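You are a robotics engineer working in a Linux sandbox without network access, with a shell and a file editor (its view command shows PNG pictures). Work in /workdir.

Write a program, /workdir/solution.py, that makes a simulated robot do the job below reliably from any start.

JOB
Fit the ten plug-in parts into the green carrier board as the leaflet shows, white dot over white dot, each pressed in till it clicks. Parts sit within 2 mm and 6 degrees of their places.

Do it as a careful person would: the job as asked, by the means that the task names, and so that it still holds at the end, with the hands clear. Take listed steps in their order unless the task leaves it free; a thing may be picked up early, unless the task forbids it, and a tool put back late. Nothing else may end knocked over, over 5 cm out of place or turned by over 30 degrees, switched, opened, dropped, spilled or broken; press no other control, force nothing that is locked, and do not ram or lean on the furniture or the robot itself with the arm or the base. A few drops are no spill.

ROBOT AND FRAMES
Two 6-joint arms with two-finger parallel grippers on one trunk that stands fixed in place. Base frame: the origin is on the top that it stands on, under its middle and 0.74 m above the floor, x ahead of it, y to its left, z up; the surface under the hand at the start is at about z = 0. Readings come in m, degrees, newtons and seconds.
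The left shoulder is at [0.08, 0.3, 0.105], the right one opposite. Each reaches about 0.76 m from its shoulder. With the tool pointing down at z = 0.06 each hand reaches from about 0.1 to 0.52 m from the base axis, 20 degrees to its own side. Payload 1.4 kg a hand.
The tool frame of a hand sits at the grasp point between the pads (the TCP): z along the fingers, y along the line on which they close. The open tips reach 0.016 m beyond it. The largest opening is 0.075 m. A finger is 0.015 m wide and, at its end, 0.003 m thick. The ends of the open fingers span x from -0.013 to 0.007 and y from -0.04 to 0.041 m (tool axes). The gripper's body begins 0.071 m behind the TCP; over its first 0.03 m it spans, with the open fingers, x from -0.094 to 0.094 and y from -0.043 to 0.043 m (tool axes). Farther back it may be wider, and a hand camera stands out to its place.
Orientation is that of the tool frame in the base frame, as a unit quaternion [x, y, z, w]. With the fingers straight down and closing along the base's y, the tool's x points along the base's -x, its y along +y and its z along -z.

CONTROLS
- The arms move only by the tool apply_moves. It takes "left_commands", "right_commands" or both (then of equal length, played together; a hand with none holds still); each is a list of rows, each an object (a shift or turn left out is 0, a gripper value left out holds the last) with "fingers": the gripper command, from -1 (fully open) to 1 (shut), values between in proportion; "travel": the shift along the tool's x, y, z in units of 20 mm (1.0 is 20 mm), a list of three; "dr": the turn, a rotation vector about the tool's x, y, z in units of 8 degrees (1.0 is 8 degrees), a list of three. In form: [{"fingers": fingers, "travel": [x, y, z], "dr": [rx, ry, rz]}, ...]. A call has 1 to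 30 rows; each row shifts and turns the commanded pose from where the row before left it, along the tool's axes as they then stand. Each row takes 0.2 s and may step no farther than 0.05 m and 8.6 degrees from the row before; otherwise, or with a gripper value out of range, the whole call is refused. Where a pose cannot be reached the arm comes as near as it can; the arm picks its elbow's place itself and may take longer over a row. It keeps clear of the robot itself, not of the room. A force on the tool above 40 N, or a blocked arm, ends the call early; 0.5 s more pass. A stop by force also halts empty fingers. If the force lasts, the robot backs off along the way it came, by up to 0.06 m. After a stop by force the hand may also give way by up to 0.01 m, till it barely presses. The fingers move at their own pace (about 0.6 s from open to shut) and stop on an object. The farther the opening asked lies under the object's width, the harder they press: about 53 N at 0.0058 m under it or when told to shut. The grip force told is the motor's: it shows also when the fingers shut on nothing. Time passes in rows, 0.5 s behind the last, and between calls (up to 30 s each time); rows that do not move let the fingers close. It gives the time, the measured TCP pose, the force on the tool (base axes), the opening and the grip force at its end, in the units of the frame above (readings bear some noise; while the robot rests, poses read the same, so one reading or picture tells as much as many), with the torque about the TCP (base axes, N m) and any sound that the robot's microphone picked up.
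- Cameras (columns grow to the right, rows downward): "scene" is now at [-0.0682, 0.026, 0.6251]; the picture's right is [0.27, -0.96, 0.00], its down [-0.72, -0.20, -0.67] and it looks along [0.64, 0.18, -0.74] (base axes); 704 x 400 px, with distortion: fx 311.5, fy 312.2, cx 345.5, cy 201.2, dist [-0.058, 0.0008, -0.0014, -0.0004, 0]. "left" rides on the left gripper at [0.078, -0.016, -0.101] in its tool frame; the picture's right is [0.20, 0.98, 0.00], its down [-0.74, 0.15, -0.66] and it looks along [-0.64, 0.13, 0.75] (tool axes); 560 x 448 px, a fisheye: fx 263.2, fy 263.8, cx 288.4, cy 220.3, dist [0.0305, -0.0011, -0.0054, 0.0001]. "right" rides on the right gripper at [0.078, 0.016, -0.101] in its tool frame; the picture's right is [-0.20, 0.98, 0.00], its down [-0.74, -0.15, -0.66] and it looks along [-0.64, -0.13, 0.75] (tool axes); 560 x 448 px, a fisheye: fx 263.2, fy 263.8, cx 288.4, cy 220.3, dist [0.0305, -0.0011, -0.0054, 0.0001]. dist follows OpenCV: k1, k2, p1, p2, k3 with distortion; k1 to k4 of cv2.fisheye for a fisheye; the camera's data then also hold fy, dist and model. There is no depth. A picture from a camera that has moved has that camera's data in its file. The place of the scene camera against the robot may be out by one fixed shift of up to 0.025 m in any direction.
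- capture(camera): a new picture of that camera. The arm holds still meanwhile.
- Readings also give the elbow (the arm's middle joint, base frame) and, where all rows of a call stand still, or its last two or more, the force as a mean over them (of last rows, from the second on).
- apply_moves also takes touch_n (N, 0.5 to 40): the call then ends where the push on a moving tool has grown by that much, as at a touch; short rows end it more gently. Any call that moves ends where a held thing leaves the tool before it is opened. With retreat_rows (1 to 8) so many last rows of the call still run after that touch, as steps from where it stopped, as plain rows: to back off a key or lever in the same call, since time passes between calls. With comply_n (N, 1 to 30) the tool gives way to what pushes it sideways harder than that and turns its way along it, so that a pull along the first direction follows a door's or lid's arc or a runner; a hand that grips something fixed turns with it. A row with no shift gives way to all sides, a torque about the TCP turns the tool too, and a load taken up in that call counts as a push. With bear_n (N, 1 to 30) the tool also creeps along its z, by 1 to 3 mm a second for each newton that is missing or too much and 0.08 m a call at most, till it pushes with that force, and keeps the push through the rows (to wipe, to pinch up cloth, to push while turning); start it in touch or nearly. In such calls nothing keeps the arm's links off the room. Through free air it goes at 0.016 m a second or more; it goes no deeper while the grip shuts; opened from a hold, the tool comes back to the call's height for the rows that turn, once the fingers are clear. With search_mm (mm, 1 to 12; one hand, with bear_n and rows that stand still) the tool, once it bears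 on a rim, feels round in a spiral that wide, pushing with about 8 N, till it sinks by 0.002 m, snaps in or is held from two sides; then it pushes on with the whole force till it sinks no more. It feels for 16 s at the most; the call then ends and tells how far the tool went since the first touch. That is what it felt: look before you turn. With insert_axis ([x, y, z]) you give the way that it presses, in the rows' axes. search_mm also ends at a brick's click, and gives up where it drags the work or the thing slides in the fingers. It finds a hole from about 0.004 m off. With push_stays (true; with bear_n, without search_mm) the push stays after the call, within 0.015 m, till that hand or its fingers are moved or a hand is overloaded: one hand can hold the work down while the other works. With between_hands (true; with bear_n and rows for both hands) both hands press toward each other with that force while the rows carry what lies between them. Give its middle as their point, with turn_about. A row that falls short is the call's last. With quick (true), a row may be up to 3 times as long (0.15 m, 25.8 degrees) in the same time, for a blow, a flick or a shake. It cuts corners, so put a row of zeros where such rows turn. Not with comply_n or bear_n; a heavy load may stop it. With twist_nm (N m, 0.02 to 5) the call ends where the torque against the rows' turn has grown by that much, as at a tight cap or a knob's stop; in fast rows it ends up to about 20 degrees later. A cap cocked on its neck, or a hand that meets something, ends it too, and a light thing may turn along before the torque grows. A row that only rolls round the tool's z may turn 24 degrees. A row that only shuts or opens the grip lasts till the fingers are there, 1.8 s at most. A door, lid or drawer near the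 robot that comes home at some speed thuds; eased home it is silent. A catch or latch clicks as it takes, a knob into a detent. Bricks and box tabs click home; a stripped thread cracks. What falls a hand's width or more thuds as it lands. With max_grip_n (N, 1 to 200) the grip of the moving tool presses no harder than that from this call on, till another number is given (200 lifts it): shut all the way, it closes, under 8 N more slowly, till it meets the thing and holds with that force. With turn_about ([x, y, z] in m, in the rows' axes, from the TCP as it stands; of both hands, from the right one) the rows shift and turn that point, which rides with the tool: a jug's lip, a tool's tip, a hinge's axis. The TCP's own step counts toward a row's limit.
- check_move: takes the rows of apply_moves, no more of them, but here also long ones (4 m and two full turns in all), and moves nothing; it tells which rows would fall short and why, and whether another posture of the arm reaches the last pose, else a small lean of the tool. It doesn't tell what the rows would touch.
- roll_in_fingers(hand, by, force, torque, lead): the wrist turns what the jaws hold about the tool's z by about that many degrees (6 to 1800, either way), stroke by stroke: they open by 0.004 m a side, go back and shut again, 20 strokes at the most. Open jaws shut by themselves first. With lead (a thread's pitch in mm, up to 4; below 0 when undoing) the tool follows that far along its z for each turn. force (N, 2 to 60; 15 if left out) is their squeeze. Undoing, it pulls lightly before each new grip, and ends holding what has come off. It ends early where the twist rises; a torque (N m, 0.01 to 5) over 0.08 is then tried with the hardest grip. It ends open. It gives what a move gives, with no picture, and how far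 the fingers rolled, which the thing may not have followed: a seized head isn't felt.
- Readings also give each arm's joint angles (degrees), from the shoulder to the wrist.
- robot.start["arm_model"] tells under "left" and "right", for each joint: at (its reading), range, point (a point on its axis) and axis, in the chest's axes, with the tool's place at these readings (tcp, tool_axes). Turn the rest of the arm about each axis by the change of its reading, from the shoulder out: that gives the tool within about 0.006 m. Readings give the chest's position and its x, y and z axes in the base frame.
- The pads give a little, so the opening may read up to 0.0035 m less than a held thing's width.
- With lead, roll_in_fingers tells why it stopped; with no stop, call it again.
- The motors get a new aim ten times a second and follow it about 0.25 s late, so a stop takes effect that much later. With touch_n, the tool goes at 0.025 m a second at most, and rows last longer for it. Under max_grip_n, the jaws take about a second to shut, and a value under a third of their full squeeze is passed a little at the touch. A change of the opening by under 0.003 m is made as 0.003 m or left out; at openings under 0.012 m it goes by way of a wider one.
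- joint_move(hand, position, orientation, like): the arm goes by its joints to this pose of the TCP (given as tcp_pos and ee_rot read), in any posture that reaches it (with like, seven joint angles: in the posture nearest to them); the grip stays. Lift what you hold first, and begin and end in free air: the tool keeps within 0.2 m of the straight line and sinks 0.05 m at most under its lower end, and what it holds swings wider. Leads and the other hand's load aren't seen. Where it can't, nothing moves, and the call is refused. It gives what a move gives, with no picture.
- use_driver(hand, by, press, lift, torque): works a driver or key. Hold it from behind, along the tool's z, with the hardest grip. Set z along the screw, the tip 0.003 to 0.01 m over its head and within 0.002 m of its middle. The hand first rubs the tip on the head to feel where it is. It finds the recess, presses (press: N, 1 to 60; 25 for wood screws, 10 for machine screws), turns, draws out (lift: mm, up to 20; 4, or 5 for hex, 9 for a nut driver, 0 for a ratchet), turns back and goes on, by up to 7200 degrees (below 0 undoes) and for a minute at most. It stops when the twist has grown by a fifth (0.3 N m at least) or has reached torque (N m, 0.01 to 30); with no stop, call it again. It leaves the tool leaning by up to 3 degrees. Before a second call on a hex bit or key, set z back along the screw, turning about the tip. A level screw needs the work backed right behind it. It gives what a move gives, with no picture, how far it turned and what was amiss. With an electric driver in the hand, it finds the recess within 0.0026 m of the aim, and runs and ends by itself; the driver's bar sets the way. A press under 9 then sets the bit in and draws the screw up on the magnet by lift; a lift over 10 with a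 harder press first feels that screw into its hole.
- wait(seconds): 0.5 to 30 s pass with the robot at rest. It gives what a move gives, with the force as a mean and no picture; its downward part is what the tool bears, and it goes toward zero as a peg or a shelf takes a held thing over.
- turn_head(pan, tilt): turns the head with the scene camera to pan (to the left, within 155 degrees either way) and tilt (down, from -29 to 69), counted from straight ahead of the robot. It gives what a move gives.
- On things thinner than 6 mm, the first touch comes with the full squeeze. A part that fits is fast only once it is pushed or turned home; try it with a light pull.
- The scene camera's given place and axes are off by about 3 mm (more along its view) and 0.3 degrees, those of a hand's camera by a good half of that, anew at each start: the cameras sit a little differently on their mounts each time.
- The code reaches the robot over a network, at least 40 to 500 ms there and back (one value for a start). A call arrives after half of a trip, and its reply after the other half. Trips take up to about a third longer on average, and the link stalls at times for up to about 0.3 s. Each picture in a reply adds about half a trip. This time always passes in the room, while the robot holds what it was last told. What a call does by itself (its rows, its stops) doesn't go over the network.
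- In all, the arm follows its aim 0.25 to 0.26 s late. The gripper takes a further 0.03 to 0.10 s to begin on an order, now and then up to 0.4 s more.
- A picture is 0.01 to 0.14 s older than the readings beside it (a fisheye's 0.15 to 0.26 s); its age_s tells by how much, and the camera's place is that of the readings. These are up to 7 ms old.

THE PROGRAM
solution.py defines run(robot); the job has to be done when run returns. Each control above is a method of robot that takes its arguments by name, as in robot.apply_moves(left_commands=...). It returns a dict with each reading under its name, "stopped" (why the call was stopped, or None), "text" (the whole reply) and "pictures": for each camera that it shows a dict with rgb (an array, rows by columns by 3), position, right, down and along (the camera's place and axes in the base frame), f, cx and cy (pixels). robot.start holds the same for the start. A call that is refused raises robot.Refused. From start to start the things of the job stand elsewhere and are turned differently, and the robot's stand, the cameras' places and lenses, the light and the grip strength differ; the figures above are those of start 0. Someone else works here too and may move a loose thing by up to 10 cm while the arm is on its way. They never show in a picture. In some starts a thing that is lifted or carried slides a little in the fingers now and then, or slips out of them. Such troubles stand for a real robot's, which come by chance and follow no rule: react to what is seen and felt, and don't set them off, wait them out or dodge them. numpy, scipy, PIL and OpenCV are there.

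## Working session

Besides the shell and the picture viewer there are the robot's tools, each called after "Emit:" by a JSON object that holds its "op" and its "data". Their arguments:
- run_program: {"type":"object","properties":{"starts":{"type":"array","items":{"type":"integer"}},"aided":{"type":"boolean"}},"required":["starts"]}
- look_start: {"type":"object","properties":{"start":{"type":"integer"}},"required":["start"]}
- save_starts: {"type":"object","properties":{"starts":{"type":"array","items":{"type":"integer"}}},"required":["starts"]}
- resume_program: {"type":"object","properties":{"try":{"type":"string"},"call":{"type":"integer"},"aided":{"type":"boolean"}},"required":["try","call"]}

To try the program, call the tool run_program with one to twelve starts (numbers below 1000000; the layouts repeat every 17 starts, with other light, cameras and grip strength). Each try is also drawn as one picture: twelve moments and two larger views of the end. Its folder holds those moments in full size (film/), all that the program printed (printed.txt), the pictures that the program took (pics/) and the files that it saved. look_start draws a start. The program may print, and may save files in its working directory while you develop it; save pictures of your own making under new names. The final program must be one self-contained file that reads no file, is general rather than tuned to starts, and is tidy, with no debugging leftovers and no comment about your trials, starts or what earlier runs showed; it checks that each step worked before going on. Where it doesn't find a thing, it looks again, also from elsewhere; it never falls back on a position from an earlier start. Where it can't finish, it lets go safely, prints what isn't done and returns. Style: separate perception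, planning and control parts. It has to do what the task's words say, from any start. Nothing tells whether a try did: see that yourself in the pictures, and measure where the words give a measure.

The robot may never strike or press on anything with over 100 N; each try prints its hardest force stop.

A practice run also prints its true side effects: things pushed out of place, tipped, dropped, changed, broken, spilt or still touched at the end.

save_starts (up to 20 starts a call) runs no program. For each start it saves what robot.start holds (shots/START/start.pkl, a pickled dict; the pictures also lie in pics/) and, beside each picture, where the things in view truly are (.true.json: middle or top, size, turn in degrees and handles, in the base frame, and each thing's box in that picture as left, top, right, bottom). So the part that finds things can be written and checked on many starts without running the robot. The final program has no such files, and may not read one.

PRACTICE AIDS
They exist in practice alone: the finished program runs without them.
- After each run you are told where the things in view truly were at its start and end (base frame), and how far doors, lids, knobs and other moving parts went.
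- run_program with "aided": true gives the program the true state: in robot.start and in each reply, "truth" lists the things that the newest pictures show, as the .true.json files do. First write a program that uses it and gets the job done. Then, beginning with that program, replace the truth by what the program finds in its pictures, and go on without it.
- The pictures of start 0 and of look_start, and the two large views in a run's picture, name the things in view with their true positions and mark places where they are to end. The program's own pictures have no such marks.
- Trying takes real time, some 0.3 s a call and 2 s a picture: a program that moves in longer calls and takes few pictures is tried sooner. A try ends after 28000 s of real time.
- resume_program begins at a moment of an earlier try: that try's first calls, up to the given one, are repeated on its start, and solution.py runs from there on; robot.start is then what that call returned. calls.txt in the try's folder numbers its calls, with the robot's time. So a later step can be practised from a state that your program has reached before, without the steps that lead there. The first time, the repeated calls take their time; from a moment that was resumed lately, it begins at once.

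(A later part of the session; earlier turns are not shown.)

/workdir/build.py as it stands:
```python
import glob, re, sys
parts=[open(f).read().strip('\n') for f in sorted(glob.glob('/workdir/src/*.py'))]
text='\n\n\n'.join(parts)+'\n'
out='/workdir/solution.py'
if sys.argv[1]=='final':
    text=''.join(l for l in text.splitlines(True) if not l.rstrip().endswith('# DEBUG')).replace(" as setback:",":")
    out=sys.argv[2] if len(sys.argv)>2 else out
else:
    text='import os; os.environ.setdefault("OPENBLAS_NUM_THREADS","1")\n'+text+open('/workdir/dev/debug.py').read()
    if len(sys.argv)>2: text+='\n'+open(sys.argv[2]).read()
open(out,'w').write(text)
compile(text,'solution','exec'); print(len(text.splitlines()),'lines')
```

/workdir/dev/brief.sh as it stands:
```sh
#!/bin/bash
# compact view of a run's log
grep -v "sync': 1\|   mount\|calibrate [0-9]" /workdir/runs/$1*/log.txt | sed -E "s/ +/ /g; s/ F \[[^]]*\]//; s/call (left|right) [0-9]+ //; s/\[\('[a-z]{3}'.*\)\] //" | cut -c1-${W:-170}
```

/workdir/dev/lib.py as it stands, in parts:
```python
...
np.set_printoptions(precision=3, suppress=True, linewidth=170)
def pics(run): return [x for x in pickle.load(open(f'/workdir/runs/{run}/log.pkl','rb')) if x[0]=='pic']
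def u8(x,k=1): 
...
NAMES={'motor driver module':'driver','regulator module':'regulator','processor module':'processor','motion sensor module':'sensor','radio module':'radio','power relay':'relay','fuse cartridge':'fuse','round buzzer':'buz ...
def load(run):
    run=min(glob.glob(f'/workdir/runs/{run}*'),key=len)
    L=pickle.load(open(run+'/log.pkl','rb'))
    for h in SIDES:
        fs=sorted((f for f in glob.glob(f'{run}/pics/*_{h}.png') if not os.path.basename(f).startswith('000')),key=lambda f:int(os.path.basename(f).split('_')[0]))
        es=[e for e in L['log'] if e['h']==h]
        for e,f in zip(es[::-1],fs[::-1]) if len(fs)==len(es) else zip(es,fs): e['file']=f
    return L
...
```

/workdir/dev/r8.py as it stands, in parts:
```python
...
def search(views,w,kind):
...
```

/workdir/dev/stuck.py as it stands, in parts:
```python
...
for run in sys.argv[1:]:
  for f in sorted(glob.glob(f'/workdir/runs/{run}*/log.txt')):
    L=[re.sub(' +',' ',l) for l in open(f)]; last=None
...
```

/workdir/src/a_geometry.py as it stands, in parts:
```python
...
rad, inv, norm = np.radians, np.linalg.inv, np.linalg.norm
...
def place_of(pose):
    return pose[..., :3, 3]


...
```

Emit:
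{"op": "run_program", "data": {"starts": [1015,1016,1017,1018,1019,2023,2028,2031,2032,2034,2025,2029], "aided": true}}

```text
start 1015: the program ran to its end; ended at 1031 s after 536 calls; force stops 0; side effects: none; picture: runs/047_start1015/film.png
truly, at the start (base frame, m): motor driver module middle [0.165, -0.133, 0.011], turned 42.0 degrees; motor driver module middle [0.459, -0.119, 0.011], turned 161.0 degrees; motor driver module middle [0.169, -0.016, 0.011], turned -81.0 degrees; regulator module middle [0.45, 0.242, 0.01], turned -129.0 degrees; processor module middle [0.295, -0.361, 0.007], turned 6.0 degrees; motion sensor module middle [0.105, 0.034, 0.009], turned -28.0 degrees; radio module middle [0.188, 0.078, 0.01], turned 115.0 degrees; power relay middle [0.148, -0.225, 0.009], turned -34.0 degrees; fuse cartridge middle [0.325, 0.093, 0.005], turned -115.0 degrees; round buzzer middle [0.299, -0.245, 0.009], turned 61.0 degrees; leaflet middle [0.596, -0.039, 0.133], turned -88.0 degrees
truly, at the end (base frame, m): motor driver module middle [0.361, -0.08, 0.028], turned -90.0 degrees; motor driver module middle [0.361, 0.012, 0.028], turned -90.0 degrees; motor driver module middle [0.361, -0.034, 0.028], turned -90.0 degrees; regulator module middle [0.361, -0.129, 0.028], turned -90.0 degrees; processor module middle [0.315, -0.002, 0.025], turned -90.0 degrees; motion sensor module middle [0.315, -0.068, 0.027], turned -90.0 degrees; radio module middle [0.315, -0.124, 0.028], turned -90.0 degrees; power relay middle [0.271, -0.002, 0.03], turned -90.0 degrees; fuse cartridge middle [0.271, -0.06, 0.028], turned 90.0 degrees; round buzzer middle [0.271, -0.118, 0.026], turned -1.0 degrees
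All ten parts are fitted.
{}
real 619 waiting 327 cpu 97 MB 324 calls 536 sim 1031.0

start 1016: the program ran to its end; ended at 1053 s after 569 calls; force stops 1, the hardest at 40 N; side effects: none; picture: runs/047_start1016/film.png
truly, at the start (base frame, m): motor driver module middle [0.183, 0.09, 0.011], turned 87.0 degrees; motor driver module middle [0.337, 0.396, 0.011], turned 83.0 degrees; motor driver module middle [0.337, -0.082, 0.011], turned 106.0 degrees; regulator module middle [0.229, 0.392, 0.01], turned -48.0 degrees; processor module middle [0.461, 0.091, 0.007], turned 139.0 degrees; motion sensor module middle [0.243, 0.291, 0.009], turned 69.0 degrees; radio module middle [0.446, -0.067, 0.01], turned -139.0 degrees; power relay middle [0.308, 0.272, 0.009], turned 90.0 degrees; fuse cartridge middle [0.173, 0.207, 0.005], turned 36.0 degrees; round buzzer middle [0.376, -0.159, 0.009], turned -177.0 degrees; leaflet middle [0.615, 0.143, 0.133], turned -89.0 degrees
truly, at the end (base frame, m): motor driver module middle [0.361, 0.166, 0.028], turned -90.0 degrees; motor driver module middle [0.361, 0.212, 0.028], turned -90.0 degrees; motor driver module middle [0.361, 0.12, 0.028], turned -90.0 degrees; regulator module middle [0.361, 0.071, 0.028], turned -90.0 degrees; processor module middle [0.315, 0.198, 0.025], turned -90.0 degrees; motion sensor module middle [0.315, 0.132, 0.027], turned -90.0 degrees; radio module middle [0.315, 0.076, 0.028], turned -90.0 degrees; power relay middle [0.271, 0.198, 0.03], turned 90.0 degrees; fuse cartridge middle [0.271, 0.14, 0.028], turned 90.0 degrees; round buzzer middle [0.271, 0.082, 0.026], turned 93.0 degrees
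All ten parts are fitted.
{' miss ': 3, '40 N': 1}
real 627 waiting 340 cpu 99 MB 314 calls 569 sim 1052.6

start 1017: the program ran to its end; ended at 1170 s after 711 calls; force stops 0; side effects: none; picture: runs/047_start1017/film.png
truly, at the start (base frame, m): motor driver module middle [0.479, 0.135, 0.011], turned -23.0 degrees; motor driver module middle [0.365, 0.292, 0.011], turned -27.0 degrees; motor driver module middle [0.243, -0.244, 0.011], turned 74.0 degrees; regulator module middle [0.47, 0.209, 0.01], turned -19.0 degrees; processor module middle [0.408, -0.13, 0.007], turned 40.0 degrees; motion sensor module middle [0.431, 0.059, 0.009], turned 155.0 degrees; radio module middle [0.298, -0.109, 0.01], turned 99.0 degrees; power relay middle [0.167, 0.016, 0.009], turned -125.0 degrees; fuse cartridge middle [0.264, 0.314, 0.005], turned -133.0 degrees; round buzzer middle [0.391, -0.192, 0.009], turned 137.0 degrees; leaflet middle [0.617, 0.062, 0.133], turned -89.0 degrees
truly, at the end (base frame, m): motor driver module middle [0.361, 0.162, 0.028], turned -90.0 degrees; motor driver module middle [0.361, 0.116, 0.028], turned -90.0 degrees; motor driver module middle [0.361, 0.07, 0.028], turned -90.0 degrees; regulator module middle [0.361, 0.021, 0.028], turned -90.0 degrees; processor module middle [0.315, 0.148, 0.025], turned -90.0 degrees; motion sensor module middle [0.315, 0.082, 0.027], turned -90.0 degrees; radio module middle [0.315, 0.026, 0.028], turned -90.0 degrees; power relay middle [0.271, 0.148, 0.03], turned -90.0 degrees; fuse cartridge middle [0.271, 0.09, 0.028], turned -90.0 degrees; round buzzer middle [0.271, 0.032, 0.026], turned -73.0 degrees
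Setback with the driver: the plug sinks in, but doesn't click as it is held
Setback with the driver: the plug sinks in, but doesn't click as it is held
All ten parts are fitted.
{'SETBACK': 2, ' miss ': 6}
real 678 waiting 384 cpu 107 MB 321 calls 711 sim 1169.5

start 1018: the program ran to its end; ended at 1042 s after 594 calls; force stops 0; side effects: none; picture: runs/047_start1018/film.png
truly, at the start (base frame, m): motor driver module middle [0.373, 0.151, 0.011], turned -126.0 degrees; motor driver module middle [0.178, 0.192, 0.011], turned 121.0 degrees; motor driver module middle [0.418, -0.226, 0.011], turned 111.0 degrees; regulator module middle [0.34, 0.315, 0.01], turned -137.0 degrees; processor module middle [0.222, -0.142, 0.007], turned 84.0 degrees; motion sensor module middle [0.475, 0.013, 0.009], turned -29.0 degrees; radio module middle [0.174, 0.014, 0.01], turned -78.0 degrees; power relay middle [0.443, -0.114, 0.009], turned -23.0 degrees; fuse cartridge middle [0.462, 0.232, 0.005], turned -24.0 degrees; round buzzer middle [0.194, -0.053, 0.009], turned 62.0 degrees; leaflet middle [0.611, -0.01, 0.133], turned -90.0 degrees
truly, at the end (base frame, m): motor driver module middle [0.361, 0.062, 0.028], turned -90.0 degrees; motor driver module middle [0.361, 0.016, 0.028], turned -90.0 degrees; motor driver module middle [0.361, -0.03, 0.028], turned -90.0 degrees; regulator module middle [0.361, -0.079, 0.028], turned -90.0 degrees; processor module middle [0.315, 0.048, 0.025], turned -90.0 degrees; motion sensor module middle [0.315, -0.018, 0.027], turned -90.0 degrees; radio module middle [0.315, -0.074, 0.028], turned -90.0 degrees; power relay middle [0.271, 0.048, 0.03], turned -90.0 degrees; fuse cartridge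 middle [0.271, -0.01, 0.028], turned -90.0 degrees; round buzzer middle [0.271, -0.068, 0.026], turned -91.0 degrees
Setback with the driver: the part isn't where it was seen
All ten parts are fitted.
{'SETBACK': 1, ' miss ': 3}
real 636 waiting 333 cpu 102 MB 324 calls 594 sim 1041.9

start 1019: the program ran to its end; ended at 988 s after 539 calls; force stops 0; side effects: none; picture: runs/047_start1019/film.png
truly, at the start (base frame, m): motor driver module middle [0.438, 0.311, 0.011], turned 48.0 degrees; motor driver module middle [0.465, 0.243, 0.011], turned 140.0 degrees; motor driver module middle [0.244, -0.13, 0.011], turned -21.0 degrees; regulator module middle [0.323, 0.415, 0.01], turned -80.0 degrees; processor module middle [0.253, -0.243, 0.007], turned -153.0 degrees; motion sensor module middle [0.198, 0.221, 0.009], turned -74.0 degrees; radio module middle [0.449, -0.121, 0.01], turned -90.0 degrees; power relay middle [0.157, 0.027, 0.009], turned 102.0 degrees; fuse cartridge middle [0.423, -0.003, 0.005], turned 111.0 degrees; round buzzer middle [0.37, -0.074, 0.009], turned 125.0 degrees; leaflet middle [0.611, 0.09, 0.133], turned -90.0 degrees
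truly, at the end (base frame, m): motor driver module middle [0.361, 0.116, 0.028], turned -90.0 degrees; motor driver module middle [0.361, 0.162, 0.028], turned -90.0 degrees; motor driver module middle [0.361, 0.07, 0.028], turned -90.0 degrees; regulator module middle [0.361, 0.021, 0.028], turned -90.0 degrees; processor module middle [0.315, 0.148, 0.025], turned -90.0 degrees; motion sensor module middle [0.315, 0.082, 0.027], turned -90.0 degrees; radio module middle [0.315, 0.026, 0.028], turned -90.0 degrees; power relay middle [0.271, 0.148, 0.03], turned 90.0 degrees; fuse cartridge middle [0.271, 0.09, 0.028], turned 90.0 degrees; round buzzer middle [0.271, 0.032, 0.026], turned -115.0 degrees
Setback with the driver: the part isn't where it was seen
All ten parts are fitted.
{'SETBACK': 1, ' miss ': 2, '40 N': 1}
real 590 waiting 319 cpu 93 MB 330 calls 539 sim 987.4

start 2023: the program ran to its end; ended at 873 s after 477 calls; force stops 0; side effects: none; picture: runs/047_start2023/film.png
truly, at the start (base frame, m): motor driver module middle [0.454, 0.183, 0.011], turned 81.0 degrees; motor driver module middle [0.312, 0.427, 0.011], turned -140.0 degrees; motor driver module middle [0.205, -0.064, 0.011], turned 59.0 degrees; regulator module middle [0.136, 0.222, 0.01], turned 90.0 degrees; processor module middle [0.298, 0.009, 0.007], turned 168.0 degrees; motion sensor module middle [0.09, 0.462, 0.009], turned 8.0 degrees; radio module middle [0.188, 0.226, 0.01], turned -91.0 degrees; power relay middle [0.156, 0.295, 0.009], turned 177.0 degrees; fuse cartridge middle [0.359, 0.343, 0.005], turned 67.0 degrees; round buzzer middle [0.46, 0.044, 0.009], turned -158.0 degrees; leaflet middle [0.599, 0.219, 0.133], turned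 -93.0 degrees
truly, at the end (base frame, m): motor driver module middle [0.361, 0.17, 0.028], turned -90.0 degrees; motor driver module middle [0.361, 0.262, 0.028], turned -90.0 degrees; motor driver module middle [0.361, 0.216, 0.028], turned -90.0 degrees; regulator module middle [0.361, 0.121, 0.028], turned -90.0 degrees; processor module middle [0.315, 0.248, 0.025], turned -90.0 degrees; motion sensor module middle [0.315, 0.182, 0.027], turned -90.0 degrees; radio module middle [0.315, 0.126, 0.028], turned -90.0 degrees; power relay middle [0.271, 0.248, 0.03], turned 90.0 degrees; fuse cartridge middle [0.271, 0.19, 0.028], turned 90.0 degrees; round buzzer middle [0.271, 0.132, 0.026], turned -66.0 degrees
Setback with the driver: the part isn't where it was seen
All ten parts are fitted.
{'SETBACK': 1, ' miss ': 2}
real 534 waiting 293 cpu 74 MB 309 calls 477 sim 872.3

start 2028: the program ran to its end; ended at 1120 s after 686 calls; force stops 0; side effects: none; picture: runs/047_start2028/film.png
truly, at the start (base frame, m): motor driver module middle [0.445, 0.041, 0.011], turned 91.0 degrees; motor driver module middle [0.514, 0.354, 0.011], turned 39.0 degrees; motor driver module middle [0.447, -0.179, 0.011], turned -94.0 degrees; regulator module middle [0.467, 0.16, 0.01], turned -159.0 degrees; processor module middle [0.131, -0.074, 0.007], turned -33.0 degrees; motion sensor module middle [0.162, 0.102, 0.009], turned -27.0 degrees; radio module middle [0.452, 0.098, 0.01], turned -148.0 degrees; power relay middle [0.272, -0.238, 0.009], turned 60.0 degrees; fuse cartridge middle [0.143, 0.059, 0.005], turned -27.0 degrees; round buzzer middle [0.204, -0.112, 0.009], turned -62.0 degrees; leaflet middle [0.611, 0.09, 0.133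], turned -90.0 degrees
truly, at the end (base frame, m): motor driver module middle [0.361, 0.162, 0.028], turned -90.0 degrees; motor driver module middle [0.361, 0.116, 0.028], turned -90.0 degrees; motor driver module middle [0.361, 0.07, 0.028], turned -90.0 degrees; regulator module middle [0.361, 0.021, 0.028], turned -90.0 degrees; processor module middle [0.315, 0.148, 0.025], turned -90.0 degrees; motion sensor module middle [0.315, 0.082, 0.027], turned -90.0 degrees; radio module middle [0.315, 0.026, 0.028], turned -90.0 degrees; power relay middle [0.271, 0.148, 0.03], turned -90.0 degrees; fuse cartridge middle [0.271, 0.09, 0.028], turned -90.0 degrees; round buzzer middle [0.271, 0.032, 0.026], turned -62.0 degrees
Setback with the fuse: a pose is out of reach
All ten parts are fitted.
{'SETBACK': 1, ' miss ': 4, '40 N': 1}
real 688 waiting 374 cpu 120 MB 319 calls 686 sim 1120.4

start 2031: the program ran to its end; ended at 749 s after 451 calls; force stops 1, the hardest at 40 N; side effects: none; picture: runs/047_start2031/film.png
truly, at the start (base frame, m): motor driver module middle [0.299, 0.547, 0.011], turned 99.0 degrees; motor driver module middle [0.421, 0.313, 0.011], turned 31.0 degrees; motor driver module middle [0.307, 0.093, 0.011], turned -92.0 degrees; regulator module middle [0.119, 0.448, 0.01], turned 84.0 degrees; processor module middle [0.349, 0.019, 0.007], turned -58.0 degrees; motion sensor module middle [0.326, 0.599, 0.009], turned 85.0 degrees; radio module middle [0.188, 0.219, 0.01], turned 110.0 degrees; power relay middle [0.122, 0.078, 0.009], turned 67.0 degrees; fuse cartridge middle [0.454, 0.248, 0.005], turned -33.0 degrees; round buzzer middle [0.364, 0.115, 0.009], turned 113.0 degrees; leaflet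 middle [0.61, 0.315, 0.133], turned -92.0 degrees
truly, at the end (base frame, m): motor driver module middle [0.361, 0.362, 0.028], turned -90.0 degrees; motor driver module middle [0.361, 0.27, 0.028], turned -90.0 degrees; motor driver module middle [0.361, 0.316, 0.028], turned -90.0 degrees; regulator module middle [0.361, 0.221, 0.028], turned -90.0 degrees; processor module middle [0.315, 0.348, 0.025], turned -90.0 degrees; motion sensor module middle [0.315, 0.282, 0.027], turned -90.0 degrees; radio module middle [0.315, 0.226, 0.028], turned -90.0 degrees; power relay middle [0.271, 0.348, 0.03], turned -90.0 degrees; fuse cartridge middle [0.271, 0.29, 0.028], turned 90.0 degrees; round buzzer middle [0.271, 0.232, 0.026], turned -68.0 degrees
Setback with the regulator: the part isn't where it was seen
All ten parts are fitted.
{'SETBACK': 1, '40 N': 2}
real 464 waiting 255 cpu 69 MB 307 calls 451 sim 749.2

start 2032: the program ran to its end; ended at 957 s after 600 calls; force stops 0; side effects: none; picture: runs/047_start2032/film.png
truly, at the start (base frame, m): motor driver module middle [0.221, -0.091, 0.011], turned -28.0 degrees; motor driver module middle [0.359, 0.269, 0.011], turned 36.0 degrees; motor driver module middle [0.387, -0.085, 0.011], turned 87.0 degrees; regulator module middle [0.446, 0.12, 0.01], turned 133.0 degrees; processor module middle [0.172, 0.069, 0.007], turned -127.0 degrees; motion sensor module middle [0.438, 0.254, 0.009], turned -14.0 degrees; radio module middle [0.198, -0.161, 0.01], turned 27.0 degrees; power relay middle [0.283, -0.137, 0.009], turned -93.0 degrees; fuse cartridge middle [0.451, 0.196, 0.005], turned 95.0 degrees; round buzzer middle [0.389, -0.151, 0.009], turned 37.0 degrees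; leaflet middle [0.611, 0.09, 0.133], turned -90.0 degrees
truly, at the end (base frame, m): motor driver module middle [0.361, 0.07, 0.028], turned -90.0 degrees; motor driver module middle [0.361, 0.162, 0.028], turned -90.0 degrees; motor driver module middle [0.361, 0.116, 0.028], turned -90.0 degrees; regulator module middle [0.361, 0.021, 0.028], turned -90.0 degrees; processor module middle [0.315, 0.148, 0.025], turned -90.0 degrees; motion sensor module middle [0.315, 0.082, 0.027], turned -90.0 degrees; radio module middle [0.315, 0.026, 0.028], turned -90.0 degrees; power relay middle [0.271, 0.148, 0.03], turned -91.0 degrees; fuse cartridge middle [0.271, 0.09, 0.028], turned 90.0 degrees; round buzzer middle [0.271, 0.032, 0.026], turned -54.0 degrees
Setback with the radio: the plug sinks in, but doesn't click as it is held
Setback with the relay: the plug sinks in, but doesn't click as it is held
All ten parts are fitted.
{'SETBACK': 2, ' miss ': 2, '40 N': 1}
real 606 waiting 325 cpu 94 MB 324 calls 600 sim 956.8

start 2034: the program ran to its end; ended at 893 s after 561 calls; force stops 0; side effects: none; picture: runs/047_start2034/film.png
truly, at the start (base frame, m): motor driver module middle [0.16, 0.248, 0.011], turned 167.0 degrees; motor driver module middle [0.359, -0.07, 0.011], turned 149.0 degrees; regulator module middle [0.106, 0.19, 0.01], turned -162.0 degrees; processor module middle [0.274, -0.131, 0.007], turned 21.0 degrees; motion sensor module middle [0.258, 0.297, 0.009], turned -131.0 degrees; radio module middle [0.135, -0.16, 0.01], turned 26.0 degrees; power relay middle [0.368, 0.274, 0.009], turned -78.0 degrees; fuse cartridge middle [0.4, 0.342, 0.005], turned -34.0 degrees; round buzzer middle [0.353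, -0.167, 0.009], turned -136.0 degrees; leaflet middle [0.529, 0.057, 0.133], turned -95.0 degrees
truly, at the end (base frame, m): motor driver module middle [0.311, 0.162, 0.028], turned -90.0 degrees; motor driver module middle [0.311, 0.07, 0.028], turned -90.0 degrees; motor driver module middle [0.311, 0.116, 0.028], turned -90.0 degrees; regulator module middle [0.311, 0.021, 0.028], turned -90.0 degrees; processor module middle [0.265, 0.148, 0.025], turned -90.0 degrees; motion sensor module middle [0.265, 0.082, 0.027], turned -90.0 degrees; radio module middle [0.265, 0.026, 0.028], turned -90.0 degrees; power relay middle [0.221, 0.148, 0.03], turned -90.0 degrees; fuse cartridge middle [0.221, 0.09, 0.028], turned 90.0 degrees; round buzzer middle [0.221, 0.032, 0.026], turned -136.0 degrees
All ten parts are fitted.
{' miss ': 4}
real 584 waiting 309 cpu 89 MB 321 calls 561 sim 892.7

start 2025: the program ran to its end; ended at 617 s after 434 calls; force stops 1, the hardest at 40 N; side effects: none; picture: runs/047_start2025/film.png
truly, at the start (base frame, m): motor driver module middle [0.291, 0.455, 0.011], turned 102.0 degrees; motor driver module middle [0.16, 0.228, 0.011], turned -16.0 degrees; motor driver module middle [0.072, 0.114, 0.011], turned -62.0 degrees; regulator module middle [0.463, 0.439, 0.01], turned -69.0 degrees; processor module middle [0.134, 0.447, 0.007], turned -33.0 degrees; motion sensor module middle [0.103, 0.57, 0.009], turned 53.0 degrees; radio module middle [0.174, 0.003, 0.01], turned -177.0 degrees; power relay middle [0.456, 0.208, 0.009], turned -12.0 degrees; fuse cartridge middle [0.482, 0.493, 0.005], turned -63.0 degrees; round buzzer middle [0.415, 0.105, 0.009], turned 65.0 degrees; leaflet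 middle [0.613, 0.294, 0.133], turned -89.0 degrees
truly, at the end (base frame, m): motor driver module middle [0.361, 0.362, 0.028], turned -90.0 degrees; motor driver module middle [0.361, 0.316, 0.028], turned -90.0 degrees; motor driver module middle [0.361, 0.27, 0.028], turned -90.0 degrees; regulator module middle [0.361, 0.221, 0.028], turned -90.0 degrees; processor module middle [0.315, 0.348, 0.025], turned -90.0 degrees; motion sensor module middle [0.315, 0.282, 0.027], turned -90.0 degrees; radio module middle [0.315, 0.226, 0.028], turned -90.0 degrees; power relay middle [0.271, 0.348, 0.03], turned 90.0 degrees; fuse cartridge middle [0.271, 0.29, 0.028], turned -90.0 degrees; round buzzer middle [0.271, 0.232, 0.026], turned 96.0 degrees
Setback with the driver: the part isn't where it was seen
All ten parts are fitted.
{'SETBACK': 1, ' miss ': 2, '40 N': 1}
real 452 waiting 229 cpu 64 MB 325 calls 434 sim 616.8

start 2029: the program ran to its end; ended at 808 s after 475 calls; force stops 0; side effects: none; picture: runs/047_start2029/film.png
truly, at the start (base frame, m): motor driver module middle [0.129, -0.169, 0.011], turned -113.0 degrees; motor driver module middle [0.385, 0.164, 0.011], turned -126.0 degrees; motor driver module middle [0.198, -0.15, 0.011], turned -30.0 degrees; regulator module middle [0.125, 0.209, 0.01], turned 67.0 degrees; processor module middle [0.171, -0.015, 0.007], turned -165.0 degrees; motion sensor module middle [0.264, 0.21, 0.009], turned 171.0 degrees; radio module middle [0.477, -0.104, 0.01], turned 108.0 degrees; power relay middle [0.236, -0.28, 0.009], turned 17.0 degrees; fuse cartridge middle [0.143, 0.124, 0.005], turned 72.0 degrees; round buzzer middle [0.221, -0.22, 0.009], turned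 50.0 degrees; leaflet middle [0.617, -0.009, 0.133], turned -90.0 degrees
truly, at the end (base frame, m): motor driver module middle [0.361, -0.03, 0.028], turned -90.0 degrees; motor driver module middle [0.361, 0.062, 0.028], turned -90.0 degrees; motor driver module middle [0.361, 0.016, 0.028], turned -90.0 degrees; regulator module middle [0.361, -0.079, 0.028], turned -90.0 degrees; processor module middle [0.315, 0.048, 0.025], turned -90.0 degrees; motion sensor module middle [0.315, -0.018, 0.027], turned -90.0 degrees; radio module middle [0.315, -0.074, 0.028], turned -90.0 degrees; power relay middle [0.271, 0.048, 0.03], turned 90.0 degrees; fuse cartridge middle [0.271, -0.01, 0.028], turned -90.0 degrees; round buzzer middle [0.271, -0.068, 0.026], turned 21.0 degrees
Setback with the driver: the part isn't where it was seen
All ten parts are fitted.
{'SETBACK': 1}
real 545 waiting 266 cpu 89 MB 329 calls 475 sim 807.5
```

```bash
cd /workdir; for s in 1017 2032; do echo == $s; W=150 bash dev/brief.sh 047_start$s | grep -B8 -A0 "trouble: the plug sinks"; done; echo; W=150 bash dev/brief.sh 047_start1017 | grep -B3 "snap" | head -14;  W=250 bash dev/brief.sh 047_start2028 | grep -B5 "trouble: a pose"
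```

```text
== 1017
[75 169s] {'bear_n': 30} [359.8 161.7 48.5] w 14.10 
[76 170s] miss [ 0.3 -1.2 0. ] drift [ 0.1 -0.7 0. ]
[79 173s] socket b 0.92 [-0.5 2.3 -0. ] same (0.88, 0, 0) OFF [-0.4, -2.6, 16.1, -1.0, -0.3, 0.1]
[82 177s] LANDED aimed [-0.08 0.52] by readings [-0.2 2. 2.3 -0.9 0.1 0.3] 2 [-0.5, 0.5, -1] [0.3, 0.2, -1]
[83 178s] {'bear_n': 12} [364.2 161. 47.3] w 14.10 
[84 178s] socket b 0.92 [-0.7 3.1 -0.5] same (0.88, 0, 0) OFF [0.3, 1.4, 1.8, -0.8, 0.1, 0.1]
[85 181s] {'bear_n': 20} [363.6 161.3 46.7] w 14.10 
[86 184s] {'bear_n': 30} [361.1 161.5 45. ] w 14.10 
[89 187s] trouble: the plug sinks in, but doesn't click as it is held
--
[110 213s] grasped w 14.10 N 49.80 off [-1.8 0.6 1.9 -0.3 -0.2 0.1]
[112 215s] in hand p 0.74 [-0. 0.3 -0. ] | vs truth [-1. -4. -0.] yaw -0 tilt 1/0
[117 222s] socket b 0.78 [0.6 0.4 2. ] same (0.95, 0, 0) OFF [-1.1, 2.0, 14.7, -0.4, -1.2, 0.0]
[126 231s] LANDED aimed [0. 0.] by readings [-0.7 -1. 1.2 -1.2 0.5 -0. ] 8 [0.3, 0.9, 0] [0.3, -0.0, 0]
[127 233s] {'bear_n': 12} [357.6 162. 54.9] w 14.10 
[128 233s] socket b 0.74 [1.1 0.9 0.9] same (0.96, 0, 0) OFF [-1.6, -1.1, 1.9, -0.8, 0.2, 0.0]
[129 236s] {'bear_n': 20} [357.7 162.8 54.1] w 14.10 
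[130 238s] {'bear_n': 30} [356. 164. 51.5] w 14.10 
[133 241s] trouble: the plug sinks in, but doesn't click as it is held
== 2032
[328 537s] {'bear_n': 30} [311.2 25.8 36.7] w 19.00 
[329 538s] miss [-1.6 -1. 0. ] drift [ 0.2 -0.6 0. ]
[332 540s] socket b 0.85 [-0.3 -0. 0.5] same (0.72, 0, 0) OFF [-0.1, 0.2, 16.2, -0.1, 0.2, -0.0]
[335 544s] LANDED aimed [-0.09 0.31] by readings [ 0.5 0.3 0.4 -0.8 0.9 -0. ] 2 [0.1, 0.4, -1] [-0.1, 0.1, -1]
[336 546s] {'bear_n': 12} [313.9 22.5 35.4] w 19.00 
[337 546s] socket b 0.82 [ 0.6 0.2 -1.1] same (0.7, 0, 0) OFF [0.2, -0.0, 1.0, -0.7, 0.9, 0.0]
[338 548s] {'bear_n': 20} [313.6 22.7 34.3] w 19.00 
[339 551s] {'bear_n': 30} [312.2 23.9 31.5] w 19.00 
[342 554s] trouble: the plug sinks in, but doesn't click as it is held
--
[459 741s] grasped w 17.20 N 54.00 off [-0.1 1.3 0.9 -0.1 -0.1 0. ]
[461 743s] in hand p 0.86 [0.4 0. 0.2] | vs truth [-1. -0. -1.] yaw -1 tilt 0/0
[467 755s] socket b 0.76 [-0.5 -1.2 1.3] same (0.69, 0, 0) OFF [-1.0, -0.4, 14.7, -0.8, 0.2, 0.5]
[471 760s] LANDED aimed [0. 0.] by readings [ 1.1 1.7 -0. 1.7 -1.9 -0.1] 3 [0.2, 0.5, -1] [-0.0, 0.3, -1]
[472 762s] {'bear_n': 12} [269.1 147.8 50. ] w 17.00 
[473 762s] socket b 0.70 [-0. -0.9 0.3] same (0.68, 0, 0) OFF [1.0, 1.4, 1.4, 1.9, -2.3, 0.0]
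[474 765s] {'bear_n': 20} [269.3 148. 49.4] w 17.00 
[475 767s] {'bear_n': 30} [267.2 148.9 46.7] w 17.00 
[478 770s] trouble: the plug sinks in, but doesn't click as it is held

[185 309s] LANDED aimed [-0.52 0.58] by readings [-0.4 1.1 1. -1.2 0.2 -0.2] 4 [1.3, 1.5, 0] [0.2, 0.4, 0]
[186 311s] {'bear_n': 12} [358.9 163.7 47.1] w 14.10 
[187 311s] socket b 0.84 [-3.3 0.2 0. ] same (0.82, 0, 0) OFF [0.6, 0.3, 0.5, -1.1, -0.1, -0.3]
[188 314s] {'bear_n': 20} [357.9 163.4 45.5] w 14.10 heard: snap
--
[221 358s] LANDED aimed [0. 0.] by readings [-0.2 0.6 0.1 -1.2 0.9 -0.1] 8 [0.7, 0.6, 0] [1.2, 0.4, 0]
[222 360s] {'bear_n': 12} [358.9 110.7 49.3] w 14.10 
[223 360s] socket b 0.84 [ 2.7 0.3 -0.2] same (0.85, 0, 0) OFF [0.0, 0.1, 0.6, -1.0, 0.8, -0.0]
[224 363s] {'bear_n': 20} [358.8 111.1 47.9] w 14.10 heard: snap
--
[299 515s] LANDED aimed [0. 0.] by readings [ 0.7 0. 3.1 -0.5 0.4 -0.1] 2 [0.2, 0.9, 0] [-0.3, 0.4, 1]
[300 517s] {'bear_n': 12} [359.3 67.6 48.9] w 14.10 
[301 517s] socket b 0.85 [ 0.1 0.5 -0.8] same (0.81, 0, 0) OFF [0.4, 0.2, -0.1, -0.3, 0.2, -0.1]
[302 520s] {'bear_n': 20} [359.1 68.1 47.4] w 14.10 heard: snap
[576 916s] seen exactly fuse 0.73 [117.8 -73.2 5. ] y29.8 whole | vs truth [3. 1. 0.] yaw -0 tilt 90/90
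[576 916s] plan right 18.0 w 22.00 pitch -36 cant 0 [122.7 -81.9 0. ] y-150.0 up [0. 0. 1.]
[582 925s] grasped w 21.00 N 53.40 off [-1.1 0.7 0.6 -0.1 3. -0. ]
[584 927s] in hand p 0.70 [ 1.1 -0.5 0.5] | vs truth [2. 0. 0.] yaw -1 tilt 90/90
[585 933s] {} [ 96.1 -115.7 70.9] w 21.00 right hand out of reach, approached as far as the arm can: row 27 (row 27: the arm would meet the robot's body; short by 0.005 m and 3.0 degrees)
[585 933s] trouble: a pose is out of reach
```

```bash
cd /workdir/dev; cat > sunk.py <<'EOF'
from lib import *
import re, collections
SEATED = dict(driver=28, regulator=28, processor=25, sensor=27, radio=28, relay=30, fuse=28, buzzer=26)
rows = []
for d in sorted(sum((glob.glob(f'/workdir/runs/{r}_*') for r in sys.argv[1:]), [])):
    L = {e['n']: e for e in pickle.load(open(d + '/log.pkl', 'rb'))['log']}
    lines = open(d + '/log.txt').read().split('\n')
    for i, l in enumerate(lines):
        if "'bear_n': 12" in l and 'snap' not in l:
            j = next((j for j in range(i + 1, min(i + 5, len(lines))) if 'socket b' in lines[j]), None)
            if j is None: continue
            e = L[int(lines[j][1:].split()[0])]
            off = eval(lines[j].split('OFF')[1])
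            t = min((t for t in e['truth'] if NAMES.get(t['name']) == e['kind']), key=lambda t: norm(np.subtract(t['centre'], place_of(e['pose']))), default=None)
            if t is None: continue
            rest = ' '.join(itertools.takewhile(lambda x: 'socket b' not in x and '=====' not in x, lines[j + 1:]))
            out = 'snap20' if re.search(r"'bear_n': 20}[^{]*snap", rest) else 'snap30' if 'snap' in rest else 'SINKS' if 'sinks in' in rest else 'miss' + 'P' * ("'bear_n': 30" in rest)
            rows.append((out, e['kind'], off, round(t['centre'][2] * 1000) - SEATED[e['kind']], t['tilt'], t['centre'], t['yaw'], d[-9:], e['n']))
for out in ('snap20', 'snap30', 'miss', 'missP', 'SINKS'):
    R = [r for r in rows if r[0] == out]
    print(out, len(R), 'true dz', sorted(collections.Counter(r[3] for r in R).items()), 'seen dz', np.percentile([r[2][2] for r in R], [0, 10, 50, 90, 100]).round(1) if R else '')
for r in rows:
    if r[0] == 'SINKS' or (r[0] == 'missP' and r[3] < 4): print(r)
EOF
python sunk.py 046 047 043 038 039
```

```text
snap20 370 true dz [(0, 10), (1, 292), (4, 32), (5, 34), (6, 2)] seen dz [-2.3 -0.2  1.1  3.7  6. ]
snap30 43 true dz [(0, 1), (1, 8), (4, 13), (5, 20), (7, 1)] seen dz [0.  1.2 3.9 5.2 6.1]
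miss 38 true dz [(0, 6), (4, 6), (5, 14), (6, 11), (7, 1)] seen dz [-0.4  4.2  5.4  6.4  7.6]
missP 103 true dz [(0, 2), (4, 1), (5, 17), (6, 47), (7, 36)] seen dz [0.8 2.5 3.6 4.2 8.4]
SINKS 7 true dz [(1, 1), (2, 1), (6, 4), (7, 1)] seen dz [1.  1.1 1.8 2.1 2.3]
('missP', 'buzzer', [0.3, 0.2, 4.1, 0.5, -1.5, 0.2], 0, 1, [0.271, -0.068, 0.026], -157.0, '_start180', 407)
('missP', 'buzzer', [-0.1, -0.9, 0.8, -3.0, 2.3, -1.0], 0, 1, [0.271, -0.068, 0.026], -161.0, '_start180', 425)
('SINKS', 'driver', [-0.5, -1.6, 1.8, -1.4, -0.0, 0.3], 6, 1, [0.36, 0.365, 0.034], -89.0, '_start229', 49)
('SINKS', 'driver', [-0.8, -0.5, 2.3, -1.5, 0.3, 0.0], 6, 1, [0.361, 0.169, 0.034], -90.0, 'start1003', 139)
('SINKS', 'driver', [-0.7, -2.2, 1.1, -1.9, 0.2, 0.3], 7, 1, [0.359, 0.366, 0.035], -89.0, 'start1011', 50)
('SINKS', 'driver', [0.3, 1.4, 1.8, -0.8, 0.1, 0.1], 2, 9, [0.362, 0.162, 0.03], -90.0, 'start1017', 84)
('SINKS', 'driver', [-1.6, -1.1, 1.9, -0.8, 0.2, 0.0], 6, 1, [0.36, 0.166, 0.034], -90.0, 'start1017', 128)
('SINKS', 'radio', [0.2, -0.0, 1.0, -0.7, 0.9, 0.0], 1, 2, [0.315, 0.026, 0.029], -90.0, 'start2032', 337)
('SINKS', 'relay', [1.0, 1.4, 1.4, 1.9, -2.3, 0.0], 6, 4, [0.27, 0.152, 0.036], 90.0, 'start2032', 473)
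```

```bash
cd /workdir; rm -rf old/src_v10; cp -r src old/src_v10; python build.py final; cp solution.py old/final_v10.py; awk 'length > 120' solution.py | wc -l; grep -n "print(f\|print(\"\|DEBUG\|note(\|open(" solution.py; python -B -c "import solution"
```

```text
2485 lines
0
2287:        print("Not fitted: " + ", ".join(missing) if missing else "All ten parts are fitted.")
2300:                print(f"Setback with the {PLACES[place].kind}: {mishap}")
2456:                    print(f"The {grip.part.kind} is fast against a pull, though its click wasn't heard.")
```

Emit:
{"op": "run_program", "data": {"starts": [51000,51001,51002,51003,51004,51005,51006,51007,51008]}}

```text
start 51000: the program ran to its end; ended at 689 s after 438 calls; force stops 0; side effects: none; picture: runs/048_start51000/film.png
truly, at the start (base frame, m): motor driver module middle [0.454, 0.183, 0.011], turned 81.0 degrees; motor driver module middle [0.312, 0.427, 0.011], turned -140.0 degrees; motor driver module middle [0.205, -0.064, 0.011], turned 59.0 degrees; regulator module middle [0.136, 0.222, 0.01], turned 90.0 degrees; processor module middle [0.298, 0.009, 0.007], turned 168.0 degrees; motion sensor module middle [0.09, 0.462, 0.009], turned 8.0 degrees; radio module middle [0.188, 0.226, 0.01], turned -91.0 degrees; power relay middle [0.156, 0.295, 0.009], turned 177.0 degrees; fuse cartridge middle [0.359, 0.343, 0.005], turned 67.0 degrees; round buzzer middle [0.46, 0.044, 0.009], turned -158.0 degrees; leaflet middle [0.599, 0.219, 0.133], turned -93.0 degrees
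truly, at the end (base frame, m): motor driver module middle [0.361, 0.262, 0.028], turned -90.0 degrees; motor driver module middle [0.361, 0.216, 0.028], turned -90.0 degrees; motor driver module middle [0.361, 0.17, 0.028], turned -90.0 degrees; regulator module middle [0.361, 0.121, 0.028], turned -90.0 degrees; processor module middle [0.315, 0.248, 0.025], turned -90.0 degrees; motion sensor module middle [0.315, 0.182, 0.027], turned -90.0 degrees; radio module middle [0.315, 0.126, 0.028], turned -90.0 degrees; power relay middle [0.271, 0.248, 0.03], turned 90.0 degrees; fuse cartridge middle [0.271, 0.19, 0.028], turned 90.0 degrees; round buzzer middle [0.271, 0.132, 0.026], turned -66.0 degrees
All ten parts are fitted.

start 51001: the program ran to its end; ended at 934 s after 528 calls; force stops 0; side effects: none; picture: runs/048_start51001/film.png
truly, at the start (base frame, m): motor driver module middle [0.328, 0.174, 0.011], turned 88.0 degrees; motor driver module middle [0.148, 0.246, 0.011], turned -128.0 degrees; motor driver module middle [0.281, -0.234, 0.011], turned -136.0 degrees; regulator module middle [0.08, -0.028, 0.01], turned -45.0 degrees; processor module middle [0.342, -0.29, 0.007], turned 20.0 degrees; motion sensor module middle [0.375, -0.139, 0.009], turned -56.0 degrees; radio module middle [0.413, -0.021, 0.01], turned 116.0 degrees; power relay middle [0.364, -0.206, 0.009], turned 20.0 degrees; fuse cartridge middle [0.397, 0.037, 0.005], turned 106.0 degrees; round buzzer middle [0.203, -0.193, 0.009], turned -145.0 degrees; leaflet middle [0.551, 0.002, 0.133], turned -88.0 degrees
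truly, at the end (base frame, m): motor driver module middle [0.311, 0.062, 0.028], turned -90.0 degrees; motor driver module middle [0.311, -0.03, 0.028], turned -90.0 degrees; motor driver module middle [0.311, 0.016, 0.028], turned -90.0 degrees; regulator module middle [0.311, -0.079, 0.028], turned -90.0 degrees; processor module middle [0.265, 0.048, 0.025], turned -90.0 degrees; motion sensor module middle [0.265, -0.018, 0.027], turned -90.0 degrees; radio module middle [0.265, -0.074, 0.028], turned -90.0 degrees; power relay middle [0.221, 0.048, 0.03], turned 90.0 degrees; fuse cartridge middle [0.221, -0.01, 0.028], turned -90.0 degrees; round buzzer middle [0.221, -0.068, 0.026], turned -175.0 degrees
All ten parts are fitted.

start 51002: the program ran to its end; ended at 650 s after 422 calls; force stops 0; side effects: none; picture: runs/048_start51002/film.png
truly, at the start (base frame, m): motor driver module middle [0.291, 0.455, 0.011], turned 102.0 degrees; motor driver module middle [0.16, 0.228, 0.011], turned -16.0 degrees; motor driver module middle [0.072, 0.114, 0.011], turned -62.0 degrees; regulator module middle [0.463, 0.439, 0.01], turned -69.0 degrees; processor module middle [0.134, 0.447, 0.007], turned -33.0 degrees; motion sensor module middle [0.103, 0.57, 0.009], turned 53.0 degrees; radio module middle [0.174, 0.003, 0.01], turned -177.0 degrees; power relay middle [0.456, 0.208, 0.009], turned -12.0 degrees; fuse cartridge middle [0.482, 0.493, 0.005], turned -63.0 degrees; round buzzer middle [0.415, 0.105, 0.009], turned 65.0 degrees; leaflet middle [0.613, 0.294, 0.133], turned -89.0 degrees
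truly, at the end (base frame, m): motor driver module middle [0.361, 0.362, 0.028], turned -90.0 degrees; motor driver module middle [0.361, 0.316, 0.028], turned -90.0 degrees; motor driver module middle [0.361, 0.27, 0.028], turned -90.0 degrees; regulator module middle [0.361, 0.221, 0.028], turned -90.0 degrees; processor module middle [0.315, 0.348, 0.025], turned -90.0 degrees; motion sensor module middle [0.315, 0.282, 0.027], turned -90.0 degrees; radio module middle [0.315, 0.226, 0.028], turned -90.0 degrees; power relay middle [0.271, 0.348, 0.03], turned 89.0 degrees; fuse cartridge middle [0.271, 0.29, 0.028], turned -90.0 degrees; round buzzer middle [0.271, 0.232, 0.026], turned 96.0 degrees
Setback with the driver: the part isn't where it was seen
All ten parts are fitted.

start 51003: the program ran to its end; ended at 959 s after 604 calls; force stops 0; side effects: none; picture: runs/048_start51003/film.png
truly, at the start (base frame, m): motor driver module middle [0.421, 0.38, 0.011], turned -156.0 degrees; motor driver module middle [0.119, 0.133, 0.011], turned 112.0 degrees; motor driver module middle [0.416, -0.091, 0.011], turned 100.0 degrees; regulator module middle [0.299, 0.334, 0.01], turned -69.0 degrees; processor module middle [0.121, -0.133, 0.007], turned 94.0 degrees; motion sensor module middle [0.159, 0.214, 0.009], turned 79.0 degrees; radio module middle [0.35, 0.266, 0.01], turned 77.0 degrees; power relay middle [0.168, 0.054, 0.009], turned 115.0 degrees; round buzzer middle [0.204, -0.061, 0.009], turned 90.0 degrees; leaflet middle [0.612, 0.07, 0.133], turned -90.0 degrees
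truly, at the end (base frame, m): motor driver module middle [0.361, 0.162, 0.028], turned -90.0 degrees; motor driver module middle [0.361, 0.07, 0.028], turned -90.0 degrees; motor driver module middle [0.361, 0.116, 0.028], turned -90.0 degrees; regulator module middle [0.361, 0.021, 0.028], turned -90.0 degrees; processor module middle [0.315, 0.148, 0.025], turned -90.0 degrees; motion sensor module middle [0.315, 0.082, 0.027], turned -90.0 degrees; radio module middle [0.315, 0.026, 0.028], turned -90.0 degrees; power relay middle [0.271, 0.148, 0.03], turned -90.0 degrees; fuse cartridge middle [0.271, 0.09, 0.028], turned 90.0 degrees; round buzzer middle [0.271, 0.032, 0.026], turned 60.0 degrees
Setback with the processor: the part isn't where it was seen
All ten parts are fitted.

start 51004: the program ran to its end; ended at 917 s after 521 calls; force stops 0; side effects: none; picture: runs/048_start51004/film.png
truly, at the start (base frame, m): motor driver module middle [0.438, 0.19, 0.011], turned 96.0 degrees; motor driver module middle [0.183, 0.24, 0.011], turned -175.0 degrees; motor driver module middle [0.424, -0.142, 0.011], turned 36.0 degrees; regulator module middle [0.333, -0.093, 0.01], turned -92.0 degrees; processor module middle [0.175, 0.006, 0.007], turned 48.0 degrees; motion sensor module middle [0.418, 0.323, 0.009], turned -1.0 degrees; radio module middle [0.138, -0.179, 0.01], turned -37.0 degrees; power relay middle [0.436, 0.083, 0.009], turned -44.0 degrees; fuse cartridge middle [0.362, 0.237, 0.005], turned 78.0 degrees; round buzzer middle [0.236, -0.108, 0.009], turned 26.0 degrees; leaflet middle [0.594, 0.005, 0.133], turned -96.0 degrees
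truly, at the end (base frame, m): motor driver module middle [0.361, 0.162, 0.028], turned -90.0 degrees; motor driver module middle [0.361, 0.116, 0.028], turned -90.0 degrees; motor driver module middle [0.361, 0.07, 0.028], turned -90.0 degrees; regulator module middle [0.361, 0.021, 0.028], turned -90.0 degrees; processor module middle [0.315, 0.148, 0.025], turned -90.0 degrees; motion sensor module middle [0.315, 0.082, 0.027], turned -90.0 degrees; radio module middle [0.315, 0.026, 0.028], turned -90.0 degrees; power relay middle [0.271, 0.148, 0.03], turned 90.0 degrees; fuse cartridge middle [0.271, 0.09, 0.028], turned -90.0 degrees; round buzzer middle [0.271, 0.032, 0.026], turned 87.0 degrees
All ten parts are fitted.

start 51005: the program ran to its end; ended at 1059 s after 654 calls; force stops 0; side effects: none; picture: runs/048_start51005/film.png
truly, at the start (base frame, m): motor driver module middle [0.445, 0.041, 0.011], turned 91.0 degrees; motor driver module middle [0.514, 0.354, 0.011], turned 39.0 degrees; motor driver module middle [0.447, -0.179, 0.011], turned -94.0 degrees; regulator module middle [0.467, 0.16, 0.01], turned -159.0 degrees; processor module middle [0.131, -0.074, 0.007], turned -33.0 degrees; motion sensor module middle [0.162, 0.102, 0.009], turned -27.0 degrees; radio module middle [0.452, 0.098, 0.01], turned -148.0 degrees; power relay middle [0.272, -0.238, 0.009], turned 60.0 degrees; fuse cartridge middle [0.143, 0.059, 0.005], turned -27.0 degrees; round buzzer middle [0.204, -0.112, 0.009], turned -62.0 degrees; leaflet middle [0.611, 0.09, 0.133], turned -90.0 degrees
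truly, at the end (base frame, m): motor driver module middle [0.361, 0.162, 0.028], turned -90.0 degrees; motor driver module middle [0.361, 0.116, 0.028], turned -90.0 degrees; motor driver module middle [0.361, 0.07, 0.028], turned -90.0 degrees; regulator module middle [0.361, 0.021, 0.028], turned -90.0 degrees; processor module middle [0.315, 0.148, 0.025], turned -90.0 degrees; motion sensor module middle [0.315, 0.082, 0.027], turned -90.0 degrees; radio module middle [0.315, 0.026, 0.028], turned -90.0 degrees; power relay middle [0.271, 0.148, 0.03], turned -90.0 degrees; fuse cartridge middle [0.271, 0.09, 0.028], turned -90.0 degrees; round buzzer middle [0.271, 0.032, 0.026], turned 148.0 degrees
Setback with the sensor: the part isn't where it was seen
Setback with the fuse: a pose is out of reach
All ten parts are fitted.

start 51006: the program ran to its end; ended at 807 s after 492 calls; force stops 0; side effects: none; picture: runs/048_start51006/film.png
truly, at the start (base frame, m): motor driver module middle [0.129, -0.169, 0.011], turned -113.0 degrees; motor driver module middle [0.385, 0.164, 0.011], turned -126.0 degrees; motor driver module middle [0.198, -0.15, 0.011], turned -30.0 degrees; regulator module middle [0.125, 0.209, 0.01], turned 67.0 degrees; processor module middle [0.171, -0.015, 0.007], turned -165.0 degrees; motion sensor module middle [0.264, 0.21, 0.009], turned 171.0 degrees; radio module middle [0.477, -0.104, 0.01], turned 108.0 degrees; power relay middle [0.236, -0.28, 0.009], turned 17.0 degrees; fuse cartridge middle [0.143, 0.124, 0.005], turned 72.0 degrees; round buzzer middle [0.221, -0.22, 0.009], turned 50.0 degrees; leaflet middle [0.617, -0.009, 0.133], turned -90.0 degrees
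truly, at the end (base frame, m): motor driver module middle [0.361, -0.03, 0.028], turned -90.0 degrees; motor driver module middle [0.361, 0.062, 0.028], turned -90.0 degrees; motor driver module middle [0.361, 0.016, 0.028], turned -90.0 degrees; regulator module middle [0.361, -0.079, 0.028], turned -90.0 degrees; processor module middle [0.315, 0.048, 0.025], turned -90.0 degrees; motion sensor module middle [0.315, -0.018, 0.027], turned -90.0 degrees; radio module middle [0.315, -0.074, 0.028], turned -90.0 degrees; power relay middle [0.271, 0.048, 0.03], turned 90.0 degrees; fuse cartridge middle [0.271, -0.01, 0.028], turned -90.0 degrees; round buzzer middle [0.271, -0.068, 0.026], turned 22.0 degrees
All ten parts are fitted.

start 51007: the program ran to its end; ended at 922 s after 579 calls; force stops 0; side effects: none; picture: runs/048_start51007/film.png
truly, at the start (base frame, m): motor driver module middle [0.284, 0.17, 0.011], turned -119.0 degrees; motor driver module middle [0.102, 0.169, 0.011], turned -100.0 degrees; motor driver module middle [0.379, -0.23, 0.011], turned 154.0 degrees; regulator module middle [0.16, -0.04, 0.01], turned 28.0 degrees; processor module middle [0.439, -0.183, 0.007], turned -64.0 degrees; motion sensor module middle [0.472, 0.266, 0.009], turned 94.0 degrees; radio module middle [0.264, -0.295, 0.01], turned 169.0 degrees; power relay middle [0.318, -0.276, 0.009], turned 121.0 degrees; fuse cartridge middle [0.445, 0.115, 0.005], turned 96.0 degrees; round buzzer middle [0.268, -0.22, 0.009], turned 124.0 degrees; leaflet middle [0.605, -0.07, 0.133], turned -88.0 degrees
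truly, at the end (base frame, m): motor driver module middle [0.361, 0.062, 0.028], turned -89.0 degrees; motor driver module middle [0.361, -0.03, 0.028], turned -90.0 degrees; motor driver module middle [0.361, 0.016, 0.028], turned -90.0 degrees; regulator module middle [0.361, -0.079, 0.028], turned -90.0 degrees; processor module middle [0.315, 0.048, 0.025], turned -90.0 degrees; motion sensor module middle [0.315, -0.018, 0.027], turned -90.0 degrees; radio module middle [0.315, -0.074, 0.028], turned -90.0 degrees; power relay middle [0.271, 0.048, 0.03], turned -90.0 degrees; fuse cartridge middle [0.271, -0.01, 0.028], turned -90.0 degrees; round buzzer middle [0.271, -0.068, 0.026], turned 152.0 degrees
Setback with the buzzer: the part isn't where it was seen
All ten parts are fitted.

start 51008: the program ran to its end; ended at 777 s after 464 calls; force stops 0; side effects: none; picture: runs/048_start51008/film.png
truly, at the start (base frame, m): motor driver module middle [0.299, 0.547, 0.011], turned 99.0 degrees; motor driver module middle [0.421, 0.313, 0.011], turned 31.0 degrees; motor driver module middle [0.307, 0.093, 0.011], turned -92.0 degrees; regulator module middle [0.119, 0.448, 0.01], turned 84.0 degrees; processor module middle [0.349, 0.019, 0.007], turned -58.0 degrees; motion sensor module middle [0.326, 0.599, 0.009], turned 85.0 degrees; radio module middle [0.188, 0.219, 0.01], turned 110.0 degrees; power relay middle [0.122, 0.078, 0.009], turned 67.0 degrees; fuse cartridge middle [0.454, 0.248, 0.005], turned -33.0 degrees; round buzzer middle [0.364, 0.115, 0.009], turned 113.0 degrees; leaflet middle [0.61, 0.315, 0.133], turned -92.0 degrees
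truly, at the end (base frame, m): motor driver module middle [0.361, 0.362, 0.028], turned -90.0 degrees; motor driver module middle [0.361, 0.27, 0.028], turned -90.0 degrees; motor driver module middle [0.361, 0.316, 0.028], turned -90.0 degrees; regulator module middle [0.361, 0.221, 0.028], turned -90.0 degrees; processor module middle [0.315, 0.348, 0.025], turned -90.0 degrees; motion sensor module middle [0.315, 0.282, 0.027], turned -90.0 degrees; radio module middle [0.315, 0.226, 0.028], turned -90.0 degrees; power relay middle [0.271, 0.348, 0.03], turned -90.0 degrees; fuse cartridge middle [0.271, 0.29, 0.028], turned 90.0 degrees; round buzzer middle [0.271, 0.232, 0.026], turned -98.0 degrees
Setback with the driver: the plug sinks in, but doesn't click as it is held
All ten parts are fitted.
```

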